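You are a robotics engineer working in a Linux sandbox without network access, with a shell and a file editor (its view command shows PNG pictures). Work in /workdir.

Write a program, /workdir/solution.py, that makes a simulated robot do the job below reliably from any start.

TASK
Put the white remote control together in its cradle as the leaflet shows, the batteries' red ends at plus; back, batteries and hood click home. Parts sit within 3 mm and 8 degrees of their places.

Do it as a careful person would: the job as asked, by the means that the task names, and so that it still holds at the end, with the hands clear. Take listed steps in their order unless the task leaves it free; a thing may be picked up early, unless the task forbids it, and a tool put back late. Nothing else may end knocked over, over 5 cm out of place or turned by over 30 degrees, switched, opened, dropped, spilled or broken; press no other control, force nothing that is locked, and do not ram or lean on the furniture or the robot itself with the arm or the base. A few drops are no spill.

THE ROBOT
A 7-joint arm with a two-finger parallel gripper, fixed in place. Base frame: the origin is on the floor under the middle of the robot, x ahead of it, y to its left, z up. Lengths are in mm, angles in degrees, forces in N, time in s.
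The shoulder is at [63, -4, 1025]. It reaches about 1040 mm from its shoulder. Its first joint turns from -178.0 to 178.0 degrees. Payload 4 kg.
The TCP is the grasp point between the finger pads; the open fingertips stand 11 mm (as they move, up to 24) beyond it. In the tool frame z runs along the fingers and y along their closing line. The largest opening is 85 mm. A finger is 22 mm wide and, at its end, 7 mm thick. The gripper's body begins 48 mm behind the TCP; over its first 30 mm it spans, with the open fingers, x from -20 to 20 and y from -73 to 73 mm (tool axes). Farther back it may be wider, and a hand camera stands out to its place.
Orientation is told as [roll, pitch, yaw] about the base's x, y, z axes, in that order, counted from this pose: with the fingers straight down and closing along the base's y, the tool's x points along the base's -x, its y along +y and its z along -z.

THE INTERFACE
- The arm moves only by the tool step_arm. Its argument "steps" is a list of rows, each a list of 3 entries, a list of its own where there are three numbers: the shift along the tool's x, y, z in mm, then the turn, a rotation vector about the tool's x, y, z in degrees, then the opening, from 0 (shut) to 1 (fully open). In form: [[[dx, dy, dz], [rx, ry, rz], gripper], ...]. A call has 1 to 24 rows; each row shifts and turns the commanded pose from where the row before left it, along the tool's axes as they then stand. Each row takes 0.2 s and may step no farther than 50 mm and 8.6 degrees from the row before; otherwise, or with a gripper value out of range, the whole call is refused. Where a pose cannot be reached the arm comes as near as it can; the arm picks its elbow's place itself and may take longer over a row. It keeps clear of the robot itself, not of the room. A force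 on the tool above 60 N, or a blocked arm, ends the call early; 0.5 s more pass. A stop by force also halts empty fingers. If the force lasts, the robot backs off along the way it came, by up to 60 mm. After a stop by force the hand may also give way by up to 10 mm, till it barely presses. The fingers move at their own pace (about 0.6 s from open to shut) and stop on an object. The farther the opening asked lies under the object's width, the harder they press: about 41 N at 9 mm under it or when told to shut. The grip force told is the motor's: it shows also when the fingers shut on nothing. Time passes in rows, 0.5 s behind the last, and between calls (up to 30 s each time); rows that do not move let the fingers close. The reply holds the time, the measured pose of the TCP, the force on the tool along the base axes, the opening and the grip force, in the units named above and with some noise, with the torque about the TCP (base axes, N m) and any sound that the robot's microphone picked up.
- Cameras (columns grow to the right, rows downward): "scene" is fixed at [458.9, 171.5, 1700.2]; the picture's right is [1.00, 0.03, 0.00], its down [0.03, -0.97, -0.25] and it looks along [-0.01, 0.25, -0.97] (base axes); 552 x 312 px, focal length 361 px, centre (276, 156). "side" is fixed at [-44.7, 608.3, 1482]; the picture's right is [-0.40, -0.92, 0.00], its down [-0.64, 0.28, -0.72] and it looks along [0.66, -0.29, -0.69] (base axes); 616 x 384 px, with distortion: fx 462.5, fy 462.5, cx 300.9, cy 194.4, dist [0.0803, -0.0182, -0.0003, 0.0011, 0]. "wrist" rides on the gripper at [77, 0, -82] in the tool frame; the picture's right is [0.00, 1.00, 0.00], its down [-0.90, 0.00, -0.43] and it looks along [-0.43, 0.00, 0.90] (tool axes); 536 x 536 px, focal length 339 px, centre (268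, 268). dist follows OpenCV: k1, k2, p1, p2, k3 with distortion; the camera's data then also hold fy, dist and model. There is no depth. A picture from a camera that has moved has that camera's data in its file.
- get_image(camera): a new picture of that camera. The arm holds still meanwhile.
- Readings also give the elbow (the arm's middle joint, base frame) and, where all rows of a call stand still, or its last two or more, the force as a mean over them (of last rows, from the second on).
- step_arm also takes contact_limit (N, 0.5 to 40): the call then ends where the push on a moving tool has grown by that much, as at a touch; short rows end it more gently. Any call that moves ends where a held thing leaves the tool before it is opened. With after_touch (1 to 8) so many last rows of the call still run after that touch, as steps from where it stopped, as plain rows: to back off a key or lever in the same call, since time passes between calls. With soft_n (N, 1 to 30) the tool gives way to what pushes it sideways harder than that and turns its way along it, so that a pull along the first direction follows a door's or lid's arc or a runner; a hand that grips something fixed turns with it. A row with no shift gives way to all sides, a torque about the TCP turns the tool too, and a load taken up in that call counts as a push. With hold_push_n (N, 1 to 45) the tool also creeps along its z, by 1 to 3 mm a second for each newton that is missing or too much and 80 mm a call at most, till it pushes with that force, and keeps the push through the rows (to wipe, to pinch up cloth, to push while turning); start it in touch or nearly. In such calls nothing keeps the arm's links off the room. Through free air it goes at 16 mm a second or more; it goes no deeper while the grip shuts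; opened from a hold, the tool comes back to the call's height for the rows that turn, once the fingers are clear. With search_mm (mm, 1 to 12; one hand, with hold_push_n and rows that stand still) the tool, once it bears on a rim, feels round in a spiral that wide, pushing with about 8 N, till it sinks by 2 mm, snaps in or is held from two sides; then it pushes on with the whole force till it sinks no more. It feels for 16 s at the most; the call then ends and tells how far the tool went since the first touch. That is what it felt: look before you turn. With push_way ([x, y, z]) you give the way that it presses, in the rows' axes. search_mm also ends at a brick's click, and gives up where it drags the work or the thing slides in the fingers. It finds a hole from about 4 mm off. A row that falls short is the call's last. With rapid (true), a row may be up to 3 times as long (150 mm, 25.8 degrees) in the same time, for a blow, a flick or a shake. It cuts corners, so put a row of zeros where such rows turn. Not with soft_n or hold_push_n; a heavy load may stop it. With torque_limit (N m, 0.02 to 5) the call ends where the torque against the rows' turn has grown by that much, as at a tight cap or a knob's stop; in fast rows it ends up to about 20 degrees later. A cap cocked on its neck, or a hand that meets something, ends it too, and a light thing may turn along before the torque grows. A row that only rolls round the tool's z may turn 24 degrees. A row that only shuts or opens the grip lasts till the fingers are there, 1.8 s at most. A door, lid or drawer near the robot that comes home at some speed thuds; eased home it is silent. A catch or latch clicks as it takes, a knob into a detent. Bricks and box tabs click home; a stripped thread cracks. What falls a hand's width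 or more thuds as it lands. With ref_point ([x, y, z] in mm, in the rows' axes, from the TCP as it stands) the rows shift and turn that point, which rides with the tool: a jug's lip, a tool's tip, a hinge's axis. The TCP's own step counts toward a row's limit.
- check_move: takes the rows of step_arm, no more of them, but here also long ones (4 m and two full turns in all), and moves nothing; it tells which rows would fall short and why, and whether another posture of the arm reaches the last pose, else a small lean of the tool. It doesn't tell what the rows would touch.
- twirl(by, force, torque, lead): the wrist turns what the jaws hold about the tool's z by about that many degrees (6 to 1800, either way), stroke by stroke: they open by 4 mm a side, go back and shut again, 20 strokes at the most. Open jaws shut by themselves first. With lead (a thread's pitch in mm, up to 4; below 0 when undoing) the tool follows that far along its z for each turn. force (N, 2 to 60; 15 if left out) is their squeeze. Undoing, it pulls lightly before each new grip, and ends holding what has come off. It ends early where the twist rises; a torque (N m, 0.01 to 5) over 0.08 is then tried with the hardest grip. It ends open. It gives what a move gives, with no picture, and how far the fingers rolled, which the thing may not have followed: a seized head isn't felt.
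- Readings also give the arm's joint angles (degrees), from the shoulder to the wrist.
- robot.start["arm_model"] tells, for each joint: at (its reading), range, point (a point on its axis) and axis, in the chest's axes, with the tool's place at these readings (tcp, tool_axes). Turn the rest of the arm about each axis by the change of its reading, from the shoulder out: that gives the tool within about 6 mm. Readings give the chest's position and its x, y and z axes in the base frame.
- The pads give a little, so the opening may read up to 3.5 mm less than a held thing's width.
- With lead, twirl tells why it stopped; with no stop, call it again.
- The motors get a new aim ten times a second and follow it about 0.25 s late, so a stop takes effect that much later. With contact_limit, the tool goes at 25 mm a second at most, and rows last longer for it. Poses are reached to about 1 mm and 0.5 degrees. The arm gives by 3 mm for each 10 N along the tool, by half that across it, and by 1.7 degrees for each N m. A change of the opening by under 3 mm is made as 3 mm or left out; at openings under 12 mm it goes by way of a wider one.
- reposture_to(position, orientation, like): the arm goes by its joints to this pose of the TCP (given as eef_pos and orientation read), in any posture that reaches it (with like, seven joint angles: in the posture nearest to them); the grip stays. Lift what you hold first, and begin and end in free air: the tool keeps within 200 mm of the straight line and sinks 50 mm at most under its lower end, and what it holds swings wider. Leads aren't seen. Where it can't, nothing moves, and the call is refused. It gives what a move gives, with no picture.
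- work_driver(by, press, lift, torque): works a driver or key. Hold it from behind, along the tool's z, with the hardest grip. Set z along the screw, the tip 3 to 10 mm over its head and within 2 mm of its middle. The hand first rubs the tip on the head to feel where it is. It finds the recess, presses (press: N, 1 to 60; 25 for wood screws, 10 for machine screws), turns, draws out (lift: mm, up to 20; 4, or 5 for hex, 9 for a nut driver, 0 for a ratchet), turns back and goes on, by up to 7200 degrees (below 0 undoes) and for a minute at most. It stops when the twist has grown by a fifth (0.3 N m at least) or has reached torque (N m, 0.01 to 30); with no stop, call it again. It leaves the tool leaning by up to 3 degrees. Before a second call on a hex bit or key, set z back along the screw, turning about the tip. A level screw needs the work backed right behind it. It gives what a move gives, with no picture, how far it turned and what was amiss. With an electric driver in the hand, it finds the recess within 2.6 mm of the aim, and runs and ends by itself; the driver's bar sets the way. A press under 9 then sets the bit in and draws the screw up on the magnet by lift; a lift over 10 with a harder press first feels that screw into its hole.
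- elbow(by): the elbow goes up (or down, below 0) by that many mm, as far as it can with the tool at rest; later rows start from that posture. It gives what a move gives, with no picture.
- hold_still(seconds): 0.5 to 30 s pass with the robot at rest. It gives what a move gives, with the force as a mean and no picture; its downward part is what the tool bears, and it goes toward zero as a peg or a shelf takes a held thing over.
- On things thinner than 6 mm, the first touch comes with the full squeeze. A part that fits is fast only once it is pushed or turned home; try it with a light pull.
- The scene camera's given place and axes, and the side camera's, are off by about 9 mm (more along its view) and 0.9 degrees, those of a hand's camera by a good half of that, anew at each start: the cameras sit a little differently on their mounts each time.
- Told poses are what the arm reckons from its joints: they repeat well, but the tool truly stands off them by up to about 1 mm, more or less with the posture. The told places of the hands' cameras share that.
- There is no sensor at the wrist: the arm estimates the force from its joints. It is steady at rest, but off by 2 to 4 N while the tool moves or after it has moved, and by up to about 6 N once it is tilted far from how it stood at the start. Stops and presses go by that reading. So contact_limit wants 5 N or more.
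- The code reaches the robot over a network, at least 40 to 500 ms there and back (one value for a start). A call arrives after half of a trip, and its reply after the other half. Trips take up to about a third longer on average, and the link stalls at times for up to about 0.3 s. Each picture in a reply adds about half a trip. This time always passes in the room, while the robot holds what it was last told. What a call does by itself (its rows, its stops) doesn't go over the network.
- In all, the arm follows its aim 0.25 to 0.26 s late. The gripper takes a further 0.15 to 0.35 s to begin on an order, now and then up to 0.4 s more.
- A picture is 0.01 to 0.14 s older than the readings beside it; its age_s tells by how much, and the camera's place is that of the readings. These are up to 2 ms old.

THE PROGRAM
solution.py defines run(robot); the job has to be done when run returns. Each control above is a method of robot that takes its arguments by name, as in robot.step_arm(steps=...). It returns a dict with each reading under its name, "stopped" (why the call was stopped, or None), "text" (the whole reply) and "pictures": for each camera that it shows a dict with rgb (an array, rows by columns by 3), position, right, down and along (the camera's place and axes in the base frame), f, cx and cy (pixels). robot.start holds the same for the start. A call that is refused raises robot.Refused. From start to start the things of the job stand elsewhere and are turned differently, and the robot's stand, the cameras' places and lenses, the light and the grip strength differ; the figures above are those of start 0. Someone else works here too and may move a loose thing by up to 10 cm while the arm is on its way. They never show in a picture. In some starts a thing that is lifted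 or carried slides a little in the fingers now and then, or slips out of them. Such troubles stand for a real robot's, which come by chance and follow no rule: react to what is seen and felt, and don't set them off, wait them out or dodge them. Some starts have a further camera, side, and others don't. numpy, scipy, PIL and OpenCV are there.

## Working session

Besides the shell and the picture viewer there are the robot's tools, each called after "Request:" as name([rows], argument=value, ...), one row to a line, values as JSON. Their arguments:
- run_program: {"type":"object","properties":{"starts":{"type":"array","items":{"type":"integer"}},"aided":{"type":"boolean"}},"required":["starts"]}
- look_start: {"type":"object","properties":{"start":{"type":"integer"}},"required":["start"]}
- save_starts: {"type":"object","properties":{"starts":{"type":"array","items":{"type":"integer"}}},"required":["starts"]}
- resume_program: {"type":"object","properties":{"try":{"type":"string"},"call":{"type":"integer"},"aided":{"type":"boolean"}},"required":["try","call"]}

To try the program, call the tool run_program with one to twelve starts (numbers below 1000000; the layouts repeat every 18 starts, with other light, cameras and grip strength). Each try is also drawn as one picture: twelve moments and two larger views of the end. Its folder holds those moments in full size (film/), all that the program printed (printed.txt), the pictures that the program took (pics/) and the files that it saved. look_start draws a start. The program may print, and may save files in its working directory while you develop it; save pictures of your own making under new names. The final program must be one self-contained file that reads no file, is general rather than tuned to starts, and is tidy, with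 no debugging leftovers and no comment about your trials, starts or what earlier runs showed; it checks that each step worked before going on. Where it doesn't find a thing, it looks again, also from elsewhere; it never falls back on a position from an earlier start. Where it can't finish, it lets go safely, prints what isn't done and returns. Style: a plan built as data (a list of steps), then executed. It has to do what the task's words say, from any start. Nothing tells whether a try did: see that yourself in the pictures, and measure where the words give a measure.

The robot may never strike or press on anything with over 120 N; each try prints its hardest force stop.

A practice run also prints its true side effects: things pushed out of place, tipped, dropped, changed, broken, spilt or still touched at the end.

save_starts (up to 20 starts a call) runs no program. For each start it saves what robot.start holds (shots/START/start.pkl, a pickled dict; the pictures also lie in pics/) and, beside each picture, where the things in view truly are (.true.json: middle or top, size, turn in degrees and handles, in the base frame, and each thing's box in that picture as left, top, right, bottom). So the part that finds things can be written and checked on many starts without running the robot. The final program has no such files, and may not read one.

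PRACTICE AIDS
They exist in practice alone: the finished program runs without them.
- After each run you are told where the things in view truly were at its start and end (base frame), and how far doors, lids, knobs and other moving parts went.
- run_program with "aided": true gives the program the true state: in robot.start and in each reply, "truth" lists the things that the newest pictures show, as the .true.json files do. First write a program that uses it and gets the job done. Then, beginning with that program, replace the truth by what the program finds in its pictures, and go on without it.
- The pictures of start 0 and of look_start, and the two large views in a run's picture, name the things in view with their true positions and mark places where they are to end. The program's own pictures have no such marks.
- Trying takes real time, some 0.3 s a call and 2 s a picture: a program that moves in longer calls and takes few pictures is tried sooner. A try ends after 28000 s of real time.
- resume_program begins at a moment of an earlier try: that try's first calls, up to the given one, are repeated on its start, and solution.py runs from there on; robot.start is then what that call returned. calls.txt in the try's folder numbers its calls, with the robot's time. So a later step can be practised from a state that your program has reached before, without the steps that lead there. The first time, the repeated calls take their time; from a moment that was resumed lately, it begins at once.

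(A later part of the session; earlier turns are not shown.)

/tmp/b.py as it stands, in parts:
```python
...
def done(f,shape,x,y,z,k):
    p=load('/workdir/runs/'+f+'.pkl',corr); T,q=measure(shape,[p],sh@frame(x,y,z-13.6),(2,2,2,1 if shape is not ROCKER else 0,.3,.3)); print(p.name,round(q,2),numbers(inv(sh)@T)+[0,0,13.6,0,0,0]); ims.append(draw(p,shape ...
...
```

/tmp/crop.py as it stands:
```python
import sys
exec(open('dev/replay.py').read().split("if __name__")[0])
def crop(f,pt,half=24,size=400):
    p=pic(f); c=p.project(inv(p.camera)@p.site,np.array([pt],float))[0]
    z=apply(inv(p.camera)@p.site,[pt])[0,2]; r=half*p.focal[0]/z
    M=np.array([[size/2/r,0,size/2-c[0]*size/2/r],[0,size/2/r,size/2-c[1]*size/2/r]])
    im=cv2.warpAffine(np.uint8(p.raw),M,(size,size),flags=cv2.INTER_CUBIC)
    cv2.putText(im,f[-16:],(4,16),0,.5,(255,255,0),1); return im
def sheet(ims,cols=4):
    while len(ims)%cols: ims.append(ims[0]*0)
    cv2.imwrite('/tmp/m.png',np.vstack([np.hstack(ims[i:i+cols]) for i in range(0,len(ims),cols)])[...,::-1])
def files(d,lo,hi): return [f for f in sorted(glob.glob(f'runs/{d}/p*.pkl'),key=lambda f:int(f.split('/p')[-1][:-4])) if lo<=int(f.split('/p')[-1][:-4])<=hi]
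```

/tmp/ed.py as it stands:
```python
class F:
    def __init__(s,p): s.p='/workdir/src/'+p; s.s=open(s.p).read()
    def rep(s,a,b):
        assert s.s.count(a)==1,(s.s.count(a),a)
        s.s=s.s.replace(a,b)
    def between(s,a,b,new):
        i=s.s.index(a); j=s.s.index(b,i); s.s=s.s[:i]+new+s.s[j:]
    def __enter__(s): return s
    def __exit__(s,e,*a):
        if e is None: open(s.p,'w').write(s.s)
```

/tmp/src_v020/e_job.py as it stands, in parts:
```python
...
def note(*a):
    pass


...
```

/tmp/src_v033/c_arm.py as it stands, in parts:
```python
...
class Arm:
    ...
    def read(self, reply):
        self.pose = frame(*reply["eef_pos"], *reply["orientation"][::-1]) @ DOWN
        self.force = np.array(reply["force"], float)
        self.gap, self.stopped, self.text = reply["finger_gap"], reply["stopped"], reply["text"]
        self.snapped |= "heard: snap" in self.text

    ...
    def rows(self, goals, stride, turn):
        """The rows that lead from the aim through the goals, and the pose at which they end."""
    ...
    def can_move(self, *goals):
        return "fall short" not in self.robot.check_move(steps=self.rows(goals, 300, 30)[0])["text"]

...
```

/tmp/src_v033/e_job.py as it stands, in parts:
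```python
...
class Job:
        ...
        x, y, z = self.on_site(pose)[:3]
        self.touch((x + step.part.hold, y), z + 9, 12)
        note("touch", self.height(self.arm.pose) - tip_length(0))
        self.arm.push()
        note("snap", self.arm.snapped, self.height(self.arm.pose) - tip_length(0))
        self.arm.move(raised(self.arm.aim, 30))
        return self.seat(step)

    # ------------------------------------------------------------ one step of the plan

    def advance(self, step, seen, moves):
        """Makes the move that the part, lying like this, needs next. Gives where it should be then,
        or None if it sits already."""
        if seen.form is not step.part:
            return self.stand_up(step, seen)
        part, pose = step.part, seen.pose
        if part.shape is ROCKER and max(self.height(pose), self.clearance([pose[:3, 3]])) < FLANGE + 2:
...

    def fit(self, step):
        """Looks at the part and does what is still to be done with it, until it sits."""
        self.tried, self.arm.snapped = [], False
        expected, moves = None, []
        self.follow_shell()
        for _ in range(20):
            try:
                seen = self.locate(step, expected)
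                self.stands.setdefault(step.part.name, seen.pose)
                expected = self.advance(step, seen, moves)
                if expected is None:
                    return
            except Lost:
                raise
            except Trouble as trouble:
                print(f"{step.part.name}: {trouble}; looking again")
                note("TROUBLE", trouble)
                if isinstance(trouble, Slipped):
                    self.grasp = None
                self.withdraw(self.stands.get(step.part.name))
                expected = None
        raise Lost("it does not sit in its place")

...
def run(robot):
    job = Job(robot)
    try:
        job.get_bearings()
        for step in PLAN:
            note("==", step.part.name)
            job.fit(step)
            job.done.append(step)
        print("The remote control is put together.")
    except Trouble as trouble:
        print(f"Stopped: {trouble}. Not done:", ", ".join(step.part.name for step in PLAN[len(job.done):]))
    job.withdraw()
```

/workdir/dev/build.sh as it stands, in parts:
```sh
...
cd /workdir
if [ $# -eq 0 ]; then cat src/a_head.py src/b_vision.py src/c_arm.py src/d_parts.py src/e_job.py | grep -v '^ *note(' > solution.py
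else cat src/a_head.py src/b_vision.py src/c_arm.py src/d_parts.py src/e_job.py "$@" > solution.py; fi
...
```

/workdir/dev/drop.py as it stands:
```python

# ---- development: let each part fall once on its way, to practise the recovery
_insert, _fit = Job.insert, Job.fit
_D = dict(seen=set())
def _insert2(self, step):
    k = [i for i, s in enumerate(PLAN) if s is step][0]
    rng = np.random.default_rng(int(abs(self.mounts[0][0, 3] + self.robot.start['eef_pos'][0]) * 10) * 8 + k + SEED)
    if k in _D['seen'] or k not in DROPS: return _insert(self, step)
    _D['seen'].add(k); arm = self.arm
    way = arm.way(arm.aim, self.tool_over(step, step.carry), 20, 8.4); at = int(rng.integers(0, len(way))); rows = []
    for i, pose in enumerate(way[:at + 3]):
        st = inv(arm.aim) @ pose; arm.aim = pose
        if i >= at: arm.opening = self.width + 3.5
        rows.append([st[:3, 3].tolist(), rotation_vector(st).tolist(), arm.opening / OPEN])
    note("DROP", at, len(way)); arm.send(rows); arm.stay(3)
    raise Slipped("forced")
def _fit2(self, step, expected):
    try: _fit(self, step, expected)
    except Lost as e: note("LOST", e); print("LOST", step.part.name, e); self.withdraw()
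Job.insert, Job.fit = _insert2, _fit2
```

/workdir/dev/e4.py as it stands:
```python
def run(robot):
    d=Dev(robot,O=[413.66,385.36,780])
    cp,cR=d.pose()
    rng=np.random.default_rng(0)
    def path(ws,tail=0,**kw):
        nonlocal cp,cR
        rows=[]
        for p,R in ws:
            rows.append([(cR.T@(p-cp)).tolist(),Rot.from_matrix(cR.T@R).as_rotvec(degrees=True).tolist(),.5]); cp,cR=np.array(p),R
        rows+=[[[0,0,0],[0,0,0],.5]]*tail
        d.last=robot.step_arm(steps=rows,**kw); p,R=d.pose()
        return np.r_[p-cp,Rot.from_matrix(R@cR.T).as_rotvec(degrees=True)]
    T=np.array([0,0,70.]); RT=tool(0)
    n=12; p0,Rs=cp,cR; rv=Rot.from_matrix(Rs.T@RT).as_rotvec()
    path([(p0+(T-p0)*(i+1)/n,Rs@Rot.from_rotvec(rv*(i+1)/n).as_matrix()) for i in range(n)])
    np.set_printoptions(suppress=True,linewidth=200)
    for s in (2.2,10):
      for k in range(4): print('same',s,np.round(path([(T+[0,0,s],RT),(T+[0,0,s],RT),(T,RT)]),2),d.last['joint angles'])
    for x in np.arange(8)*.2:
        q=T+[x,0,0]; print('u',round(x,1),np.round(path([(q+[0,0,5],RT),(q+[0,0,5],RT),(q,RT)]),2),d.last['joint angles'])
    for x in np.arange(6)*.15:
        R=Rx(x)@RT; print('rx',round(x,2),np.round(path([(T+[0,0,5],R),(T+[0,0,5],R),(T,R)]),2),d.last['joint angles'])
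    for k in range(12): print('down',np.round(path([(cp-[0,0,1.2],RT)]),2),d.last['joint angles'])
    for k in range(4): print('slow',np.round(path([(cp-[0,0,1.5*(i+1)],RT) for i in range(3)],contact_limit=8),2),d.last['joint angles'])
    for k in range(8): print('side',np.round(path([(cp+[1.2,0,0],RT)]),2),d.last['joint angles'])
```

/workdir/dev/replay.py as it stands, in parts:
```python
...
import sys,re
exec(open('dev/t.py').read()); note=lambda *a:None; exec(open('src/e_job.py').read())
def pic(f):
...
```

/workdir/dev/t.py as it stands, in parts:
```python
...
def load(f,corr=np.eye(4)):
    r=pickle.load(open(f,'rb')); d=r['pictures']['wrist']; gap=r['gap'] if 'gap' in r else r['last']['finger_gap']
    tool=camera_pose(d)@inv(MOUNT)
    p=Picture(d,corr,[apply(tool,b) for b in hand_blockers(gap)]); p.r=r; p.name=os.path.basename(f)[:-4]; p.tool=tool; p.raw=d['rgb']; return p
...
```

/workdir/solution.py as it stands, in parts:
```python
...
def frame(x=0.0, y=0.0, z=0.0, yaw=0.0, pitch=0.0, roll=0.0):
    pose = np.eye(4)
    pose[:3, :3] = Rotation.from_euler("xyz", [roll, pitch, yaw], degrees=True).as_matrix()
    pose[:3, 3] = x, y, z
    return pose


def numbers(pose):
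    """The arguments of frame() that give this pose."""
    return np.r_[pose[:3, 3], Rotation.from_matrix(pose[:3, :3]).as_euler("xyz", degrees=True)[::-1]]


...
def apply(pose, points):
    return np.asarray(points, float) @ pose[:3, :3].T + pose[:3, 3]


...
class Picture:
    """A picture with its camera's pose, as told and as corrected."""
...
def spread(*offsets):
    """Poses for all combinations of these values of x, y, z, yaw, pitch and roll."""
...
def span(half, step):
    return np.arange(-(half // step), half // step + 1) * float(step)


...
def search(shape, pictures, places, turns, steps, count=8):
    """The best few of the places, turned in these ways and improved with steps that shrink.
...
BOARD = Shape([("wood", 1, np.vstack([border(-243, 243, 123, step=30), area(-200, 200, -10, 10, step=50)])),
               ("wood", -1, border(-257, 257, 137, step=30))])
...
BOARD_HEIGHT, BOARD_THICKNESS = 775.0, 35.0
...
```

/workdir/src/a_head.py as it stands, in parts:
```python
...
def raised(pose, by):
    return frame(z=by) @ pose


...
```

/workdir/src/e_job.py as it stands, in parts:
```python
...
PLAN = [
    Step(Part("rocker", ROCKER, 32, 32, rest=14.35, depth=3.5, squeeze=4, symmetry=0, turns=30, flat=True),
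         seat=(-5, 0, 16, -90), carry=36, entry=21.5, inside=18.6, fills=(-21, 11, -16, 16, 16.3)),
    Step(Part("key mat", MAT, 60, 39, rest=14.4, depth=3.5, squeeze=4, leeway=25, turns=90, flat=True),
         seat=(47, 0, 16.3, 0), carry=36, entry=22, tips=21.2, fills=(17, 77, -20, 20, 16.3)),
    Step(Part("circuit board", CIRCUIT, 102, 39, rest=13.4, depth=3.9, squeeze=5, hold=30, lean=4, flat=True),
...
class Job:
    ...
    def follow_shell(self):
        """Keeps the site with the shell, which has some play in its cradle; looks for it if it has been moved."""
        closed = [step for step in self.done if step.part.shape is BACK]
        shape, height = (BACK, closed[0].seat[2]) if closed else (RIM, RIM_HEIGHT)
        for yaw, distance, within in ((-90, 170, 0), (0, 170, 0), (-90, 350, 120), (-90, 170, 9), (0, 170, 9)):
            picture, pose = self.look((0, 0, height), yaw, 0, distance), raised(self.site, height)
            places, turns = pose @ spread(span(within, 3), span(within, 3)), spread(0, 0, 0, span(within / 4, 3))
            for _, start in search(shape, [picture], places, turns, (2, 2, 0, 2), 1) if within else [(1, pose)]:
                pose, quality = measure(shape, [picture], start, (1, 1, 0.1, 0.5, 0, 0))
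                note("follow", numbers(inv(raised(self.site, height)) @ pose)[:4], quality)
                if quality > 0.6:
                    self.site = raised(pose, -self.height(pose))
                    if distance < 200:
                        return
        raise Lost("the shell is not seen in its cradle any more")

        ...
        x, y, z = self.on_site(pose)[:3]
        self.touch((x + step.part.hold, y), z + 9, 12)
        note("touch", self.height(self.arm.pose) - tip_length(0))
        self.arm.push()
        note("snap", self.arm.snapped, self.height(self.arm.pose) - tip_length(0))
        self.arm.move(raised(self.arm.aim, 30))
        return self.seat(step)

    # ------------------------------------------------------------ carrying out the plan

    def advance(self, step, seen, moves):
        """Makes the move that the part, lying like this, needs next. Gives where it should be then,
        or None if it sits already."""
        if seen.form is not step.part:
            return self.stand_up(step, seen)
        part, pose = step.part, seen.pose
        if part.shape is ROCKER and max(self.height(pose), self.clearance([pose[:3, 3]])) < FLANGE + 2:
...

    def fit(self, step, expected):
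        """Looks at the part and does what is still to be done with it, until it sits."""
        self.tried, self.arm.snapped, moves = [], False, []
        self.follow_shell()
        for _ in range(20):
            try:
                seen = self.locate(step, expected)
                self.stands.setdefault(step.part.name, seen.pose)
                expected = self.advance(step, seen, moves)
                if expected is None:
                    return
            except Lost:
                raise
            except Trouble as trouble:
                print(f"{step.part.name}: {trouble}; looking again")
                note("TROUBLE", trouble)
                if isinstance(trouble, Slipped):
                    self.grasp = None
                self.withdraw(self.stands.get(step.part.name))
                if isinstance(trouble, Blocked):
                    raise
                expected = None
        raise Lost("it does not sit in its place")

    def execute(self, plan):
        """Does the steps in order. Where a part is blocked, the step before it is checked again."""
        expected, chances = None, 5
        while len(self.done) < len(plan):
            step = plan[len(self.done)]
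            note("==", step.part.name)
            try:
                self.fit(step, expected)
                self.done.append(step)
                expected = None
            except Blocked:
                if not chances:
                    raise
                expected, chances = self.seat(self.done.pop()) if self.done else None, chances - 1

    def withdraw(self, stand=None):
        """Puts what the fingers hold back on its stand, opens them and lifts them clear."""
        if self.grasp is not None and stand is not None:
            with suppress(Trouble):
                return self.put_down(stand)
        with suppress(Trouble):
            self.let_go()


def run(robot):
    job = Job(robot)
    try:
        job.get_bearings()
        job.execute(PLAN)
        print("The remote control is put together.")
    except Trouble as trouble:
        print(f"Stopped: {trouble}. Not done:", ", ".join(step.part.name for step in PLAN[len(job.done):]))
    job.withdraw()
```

View /tmp/m.png

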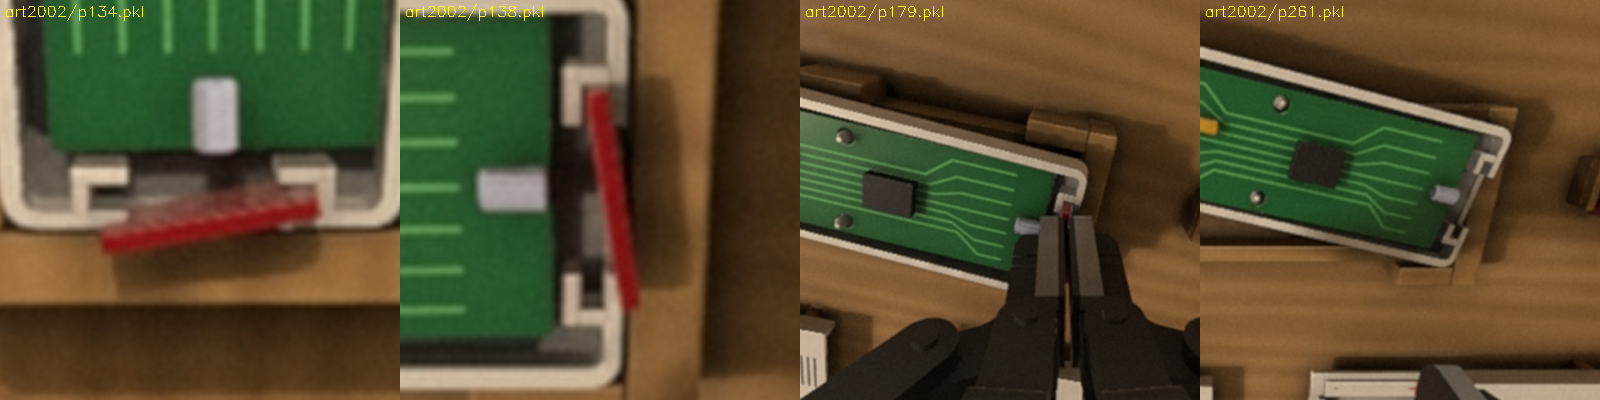

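```bash
cd /workdir && python3 - <<'E'
exec(open('/tmp/ed.py').read())
with F('e_job.py') as f:
    f.rep('def fit(self, step, expected):','def fit(self, step):')
    f.rep('''        self.tried, self.arm.snapped, moves = [], False, []
''','''        self.tried, self.arm.snapped = [], False
        expected, moves, blocked = None, [], 0
''')
    f.rep('''                if isinstance(trouble, Blocked):
                    raise
                expected = None
        raise Lost''','''                expected, blocked = None, blocked + isinstance(trouble, Blocked)
                if blocked == 3:
                    break
        raise Lost''')
    f.between('    def execute(self, plan):','    def withdraw(','')
    f.rep('''        job.execute(PLAN)
''','''        for step in PLAN:
            note("==", step.part.name)
            job.fit(step)
            job.done.append(step)
''')
    f.rep('# ------------------------------------------------------------ carrying out the plan','# ------------------------------------------------------------ one step of the plan')
s=open('dev/drop.py').read()
s=s.replace('def _fit2(self, step, expected):\n    try: _fit(self, step, expected)','def _fit2(self, step):\n    try: _fit(self, step)')
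open('dev/drop.py','w').write(s)
E
grep -h "follow" runs/02[01278]_*/log.txt runs/034_*/log.txt | awk '{print $NF}' | sort -n | uniq -c | head -20 | tr '\n' ';'; echo
python3 - <<'E'
import glob,pickle,numpy as np
for d in sorted(glob.glob('/workdir/runs/02[01]_*')):
    out=[];last=None
    for f in sorted(glob.glob(d+'/p*.pkl'),key=lambda f:int(f.split('/p')[-1][:-4])):
        r=pickle.load(open(f,'rb'))
        for t in r.get('truth') or []:
            if 'rocker' in t['name']:
                y=round(t['yaw']+45)
                if last is None or abs(y-last)>=2: out.append(f"s{r['step']}{'h' if r['grasp'] is not None else ''}:{y}"); last=y
    print(d[-13:],*out[1:])
E
```

```text
      2 0.08;      1 0.09;      3 0.11;      1 0.12;      1 0.14;      3 0.16;      2 0.17;      1 0.19;      1 0.22;      1 0.25;      2 0.26;      1 0.28;      1 0.35;      1 0.97;      8 0.98;     29 0.99;    342 1.00;
ns/020_start0 s0h:-7 s3:-9
s/020_start10 s0:-88
/020_start101
s/020_start13
s/020_start15
s/020_start16
s/020_start17 s7:-5
/020_start202
ns/020_start8
ns/020_start9 s0h:-13
021_start1001
021_start1002
021_start1003
021_start1004
021_start1005
021_start1006
021_start1007 s1:-27 s1:-34 s1:-44 s1:-46 s1:-48
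021_start1008
021_start1009 s0:-7 s0:-9
021_start1010
021_start1011
021_start1012
```

```bash
cd /workdir && cat > /tmp/c1.py <<'E'
exec(open('/tmp/crop.py').read())
d='033_start1017'
sheet([crop(f,(-49.5,-59.3,4),24) for f in files(d,100,108)]+[crop(f,(-205.7,-58.3,6),24) for f in files(d,200,207)])
E
python3 /tmp/c1.py
```

```text
(no output)
```

View /tmp/m.png

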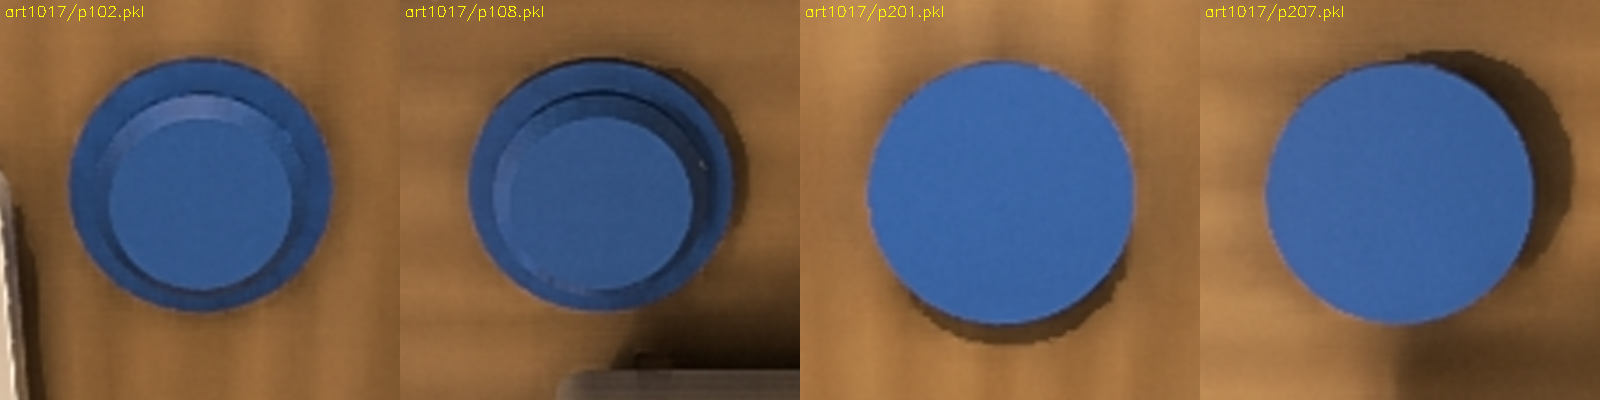

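```bash
cd /workdir && python3 - <<'E'
exec(open('/tmp/ed.py').read())
with F('e_job.py') as f:
    f.rep('''                if quality > 0.6:
                    self.site = raised(pose''','''                if quality > (0.8 if distance < 200 else 0.6):
                    self.site = raised(pose''')
with F('c_arm.py') as f:
    f.rep('self.rows(goals, 300, 30)[0])["text"]','self.rows(goals, 300, 30)[0][:24])["text"]')
E
dev/build.sh
```

```text
1220 solution.py
```

Request:
save_starts(starts=[3000,3001,3002,3003,3004,3005,3006,3007,3008,3009,3010,3011,3012,3013,3014,3015,3016,3017,3018,3019])

```text
shots/3000: start.pkl, pics/000_scene.true.json, pics/000_wrist.true.json, pics/000_side.true.json
shots/3001: start.pkl, pics/000_scene.true.json, pics/000_wrist.true.json, pics/000_side.true.json
shots/3002: start.pkl, pics/000_scene.true.json, pics/000_wrist.true.json, pics/000_side.true.json
shots/3003: start.pkl, pics/000_scene.true.json, pics/000_wrist.true.json, pics/000_side.true.json
shots/3004: start.pkl, pics/000_scene.true.json, pics/000_wrist.true.json, pics/000_side.true.json
shots/3005: start.pkl, pics/000_scene.true.json, pics/000_wrist.true.json, pics/000_side.true.json
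shots/3006: start.pkl, pics/000_scene.true.json, pics/000_wrist.true.json, pics/000_side.true.json
shots/3007: start.pkl, pics/000_scene.true.json, pics/000_wrist.true.json, pics/000_side.true.json
shots/3008: start.pkl, pics/000_scene.true.json, pics/000_wrist.true.json, pics/000_side.true.json
shots/3009: start.pkl, pics/000_scene.true.json, pics/000_wrist.true.json, pics/000_side.true.json
shots/3010: start.pkl, pics/000_scene.true.json, pics/000_wrist.true.json, pics/000_side.true.json
shots/3011: start.pkl, pics/000_scene.true.json, pics/000_wrist.true.json, pics/000_side.true.json
shots/3012: start.pkl, pics/000_scene.true.json, pics/000_wrist.true.json, pics/000_side.true.json
shots/3013: start.pkl, pics/000_scene.true.json, pics/000_wrist.true.json, pics/000_side.true.json
shots/3014: start.pkl, pics/000_scene.true.json, pics/000_wrist.true.json, pics/000_side.true.json
shots/3015: start.pkl, pics/000_scene.true.json, pics/000_wrist.true.json, pics/000_side.true.json
shots/3016: start.pkl, pics/000_scene.true.json, pics/000_wrist.true.json, pics/000_side.true.json
shots/3017: start.pkl, pics/000_scene.true.json, pics/000_wrist.true.json, pics/000_side.true.json
shots/3018: start.pkl, pics/000_scene.true.json, pics/000_wrist.true.json, pics/000_side.true.json
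shots/3019: start.pkl, pics/000_scene.true.json, pics/000_wrist.true.json, pics/000_side.true.json
```

Request:
save_starts(starts=[3020,3021,3022,3023,3024,3025,3026,3027,3028,3029,3030,3031,3032,3033,3034,3035,3036,3037,3038,3039])

```text
shots/3020: start.pkl, pics/000_scene.true.json, pics/000_wrist.true.json, pics/000_side.true.json
shots/3021: start.pkl, pics/000_scene.true.json, pics/000_wrist.true.json, pics/000_side.true.json
shots/3022: start.pkl, pics/000_scene.true.json, pics/000_wrist.true.json, pics/000_side.true.json
shots/3023: start.pkl, pics/000_scene.true.json, pics/000_wrist.true.json, pics/000_side.true.json
shots/3024: start.pkl, pics/000_scene.true.json, pics/000_wrist.true.json, pics/000_side.true.json
shots/3025: start.pkl, pics/000_scene.true.json, pics/000_wrist.true.json, pics/000_side.true.json
shots/3026: start.pkl, pics/000_scene.true.json, pics/000_wrist.true.json, pics/000_side.true.json
shots/3027: start.pkl, pics/000_scene.true.json, pics/000_wrist.true.json, pics/000_side.true.json
shots/3028: start.pkl, pics/000_scene.true.json, pics/000_wrist.true.json, pics/000_side.true.json
shots/3029: start.pkl, pics/000_scene.true.json, pics/000_wrist.true.json, pics/000_side.true.json
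shots/3030: start.pkl, pics/000_scene.true.json, pics/000_wrist.true.json, pics/000_side.true.json
shots/3031: start.pkl, pics/000_scene.true.json, pics/000_wrist.true.json, pics/000_side.true.json
shots/3032: start.pkl, pics/000_scene.true.json, pics/000_wrist.true.json, pics/000_side.true.json
shots/3033: start.pkl, pics/000_scene.true.json, pics/000_wrist.true.json, pics/000_side.true.json
shots/3034: start.pkl, pics/000_scene.true.json, pics/000_wrist.true.json, pics/000_side.true.json
shots/3035: start.pkl, pics/000_scene.true.json, pics/000_wrist.true.json, pics/000_side.true.json
shots/3036: start.pkl, pics/000_scene.true.json, pics/000_wrist.true.json, pics/000_side.true.json
shots/3037: start.pkl, pics/000_scene.true.json, pics/000_wrist.true.json, pics/000_side.true.json
shots/3038: start.pkl, pics/000_scene.true.json, pics/000_wrist.true.json, pics/000_side.true.json
shots/3039: start.pkl, pics/000_scene.true.json, pics/000_wrist.true.json, pics/000_side.true.json
```

```bash
cd /workdir && cat > /tmp/b.py <<'E'
import sys,pickle,json,glob
exec(open('solution.py').read())
np.set_printoptions(suppress=True,precision=0,linewidth=200)
for n in sys.argv[1:]:
    s=pickle.load(open(f'shots/{n}/start.pkl','rb')); T={}
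    for f in glob.glob(f'shots/{n}/pics/*.true.json'):
        j=json.load(open(f)); j=j if isinstance(j,list) else next(v for v in j.values() if isinstance(v,list) and v and isinstance(v[0],dict))
        for t in j: T[t['name']]=t
    for key,off in (('round blue rocker',(-210,-105)),('back shell',(125,-100)),('red window',(140,5))):
        if key in T: break
    t=T[key]; site=frame(*t['centre'][:2],0,t['yaw'])@frame(-off[0],-off[1]); mid=apply(site,[0,-45,0]); out=[]
    for cam in ('scene','side'):
        b=search(BOARD,[Picture(s['pictures'][cam])],spread(span(900,16)+200,span(900,16),BOARD_HEIGHT),spread(0,0,0,np.arange(0,180,6)),(12,12,25,4))
        out.append(f"{cam} "+' '.join(f"{sc:.2f}:{norm(p[:2,3]-mid[:2]):.0f}/{(numbers(p)[3]-t['yaw']+90)%180-90:.0f}/z{p[2,3]-775:.0f}" for sc,p in b[:1]))
    print(n,int(n)%18,'j',np.array(s['joint angles'])[[0,2,6]],*out,flush=True)
E
seq 3000 3039 | xargs -P 2 -n 20 python3 /tmp/b.py 2>&1 | sort | cut -c1-120
```

```text
3000 12 j [ 68.   4. 116.] scene 0.89:20/-1/z21 side 0.84:36/-0/z34
3001 13 j [ 31.  -9. 140.] scene 0.94:18/-1/z-2 side 0.89:34/1/z25
3002 14 j [ 51.  -2. 127.] scene 0.82:18/-0/z14 side 0.91:36/0/z21
3003 15 j [-25. -65. 141.] scene 0.93:12/-2/z5 side 0.89:39/1/z34
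3004 16 j [ 87. -20.  74.] scene 0.96:12/1/z-22 side 0.63:124/-1/z25
3005 17 j [-22. -56. 148.] scene 0.92:16/-0/z12 side 0.91:38/-0/z25
3006 0 j [ 72.  -0. 108.] scene 0.97:21/-0/z16 side 0.88:25/0/z18
3007 1 j [84. -0. 95.] scene 0.97:19/-1/z21 side 0.87:31/0/z34
3008 2 j [-43. -83. 141.] scene 0.96:23/-0/z-4 side 0.64:130/-1/z16
3009 3 j [ 43.  -2. 135.] scene 0.97:10/-1/z0 side 0.87:59/0/z25
3010 4 j [ 57.  -0. 123.] scene 0.90:14/-1/z-12 side 0.91:26/0/z25
3011 5 j [ 75.  -4. 101.] scene 0.87:11/1/z1 side 0.91:38/1/z25
3012 6 j [96. -0. 83.] scene 0.96:10/1/z0 side 0.94:28/-0/z25
3013 7 j [ 58.   8. 129.] scene 0.95:9/0/z9 side 0.91:38/1/z25
3014 8 j [ 64.  -2. 114.] scene 0.95:6/-1/z-10 side 0.85:30/-1/z12
3015 9 j [-28. -56. 152.] scene 0.96:6/-1/z-12 side 0.90:18/-0/z25
3016 10 j [ 73.   0. 107.] scene 0.94:7/-0/z-1 side 0.83:45/0/z31
3017 11 j [ 56.  -0. 124.] scene 0.84:17/-1/z-11 side 0.79:41/1/z26
3018 12 j [-22. -61. 138.] scene 0.79:15/1/z20 side 0.92:32/1/z15
3019 13 j [ 80. -37.  64.] scene 0.95:11/1/z22 side 0.92:47/1/z26
3020 14 j [92.  2. 90.] scene 0.95:29/1/z2 side 0.92:19/1/z9
3021 15 j [ 93. -21.  66.] scene 0.95:17/-1/z14 side 0.97:7/1/z4
3022 16 j [ 65.  -0. 115.] scene 0.98:18/-0/z6 side 0.90:40/0/z34
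3023 17 j [99. -1. 80.] scene 0.98:25/0/z10 side 0.67:17/1/z18
3024 0 j [ 63.  -1. 117.] scene 0.97:17/-1/z11 side 0.89:26/1/z16
3025 1 j [-28. -72. 138.] scene 0.96:14/0/z6 side 0.87:29/1/z0
3026 2 j [ 35.  -6. 139.] scene 0.92:22/1/z2 side 0.81:29/1/z9
3027 3 j [ 57.  -4. 120.] scene 0.96:18/1/z16 side 0.93:24/0/z14
3028 4 j [ 58.  -1. 120.] scene 0.90:14/0/z10 side 0.93:43/1/z34
3029 5 j [ 58.   8. 130.] scene 0.96:17/0/z32 side 0.92:31/-0/z12
3030 6 j [ 93. -17.  70.] scene 0.96:22/0/z18 side 0.94:28/1/z6
3031 7 j [-47. -98. 130.] scene 0.95:1/0/z16 side 0.89:42/0/z19
3032 8 j [ 14. -27. 141.] scene 0.95:8/-0/z-4 side 0.85:45/0/z34
3033 9 j [88.  0. 93.] scene 0.92:21/1/z-2 side 0.88:24/0/z25
3034 10 j [89. -2. 89.] scene 0.96:15/1/z2 side 0.97:21/0/z16
3035 11 j [ 40.  -5. 135.] scene 0.89:9/1/z6 side 0.89:61/1/z38
3036 12 j [ 39.  -1. 140.] scene 0.96:11/-0/z11 side 0.95:35/-1/z16
3037 13 j [95. -2. 83.] scene 0.98:16/0/z1 side 0.91:16/1/z16
3038 14 j [ 48.  -1. 131.] scene 0.95:3/-1/z-2 side 0.91:52/0/z19
3039 15 j [ 27. -12. 141.] scene 0.94:2/0/z0 side 0.91:27/-1/z25
```

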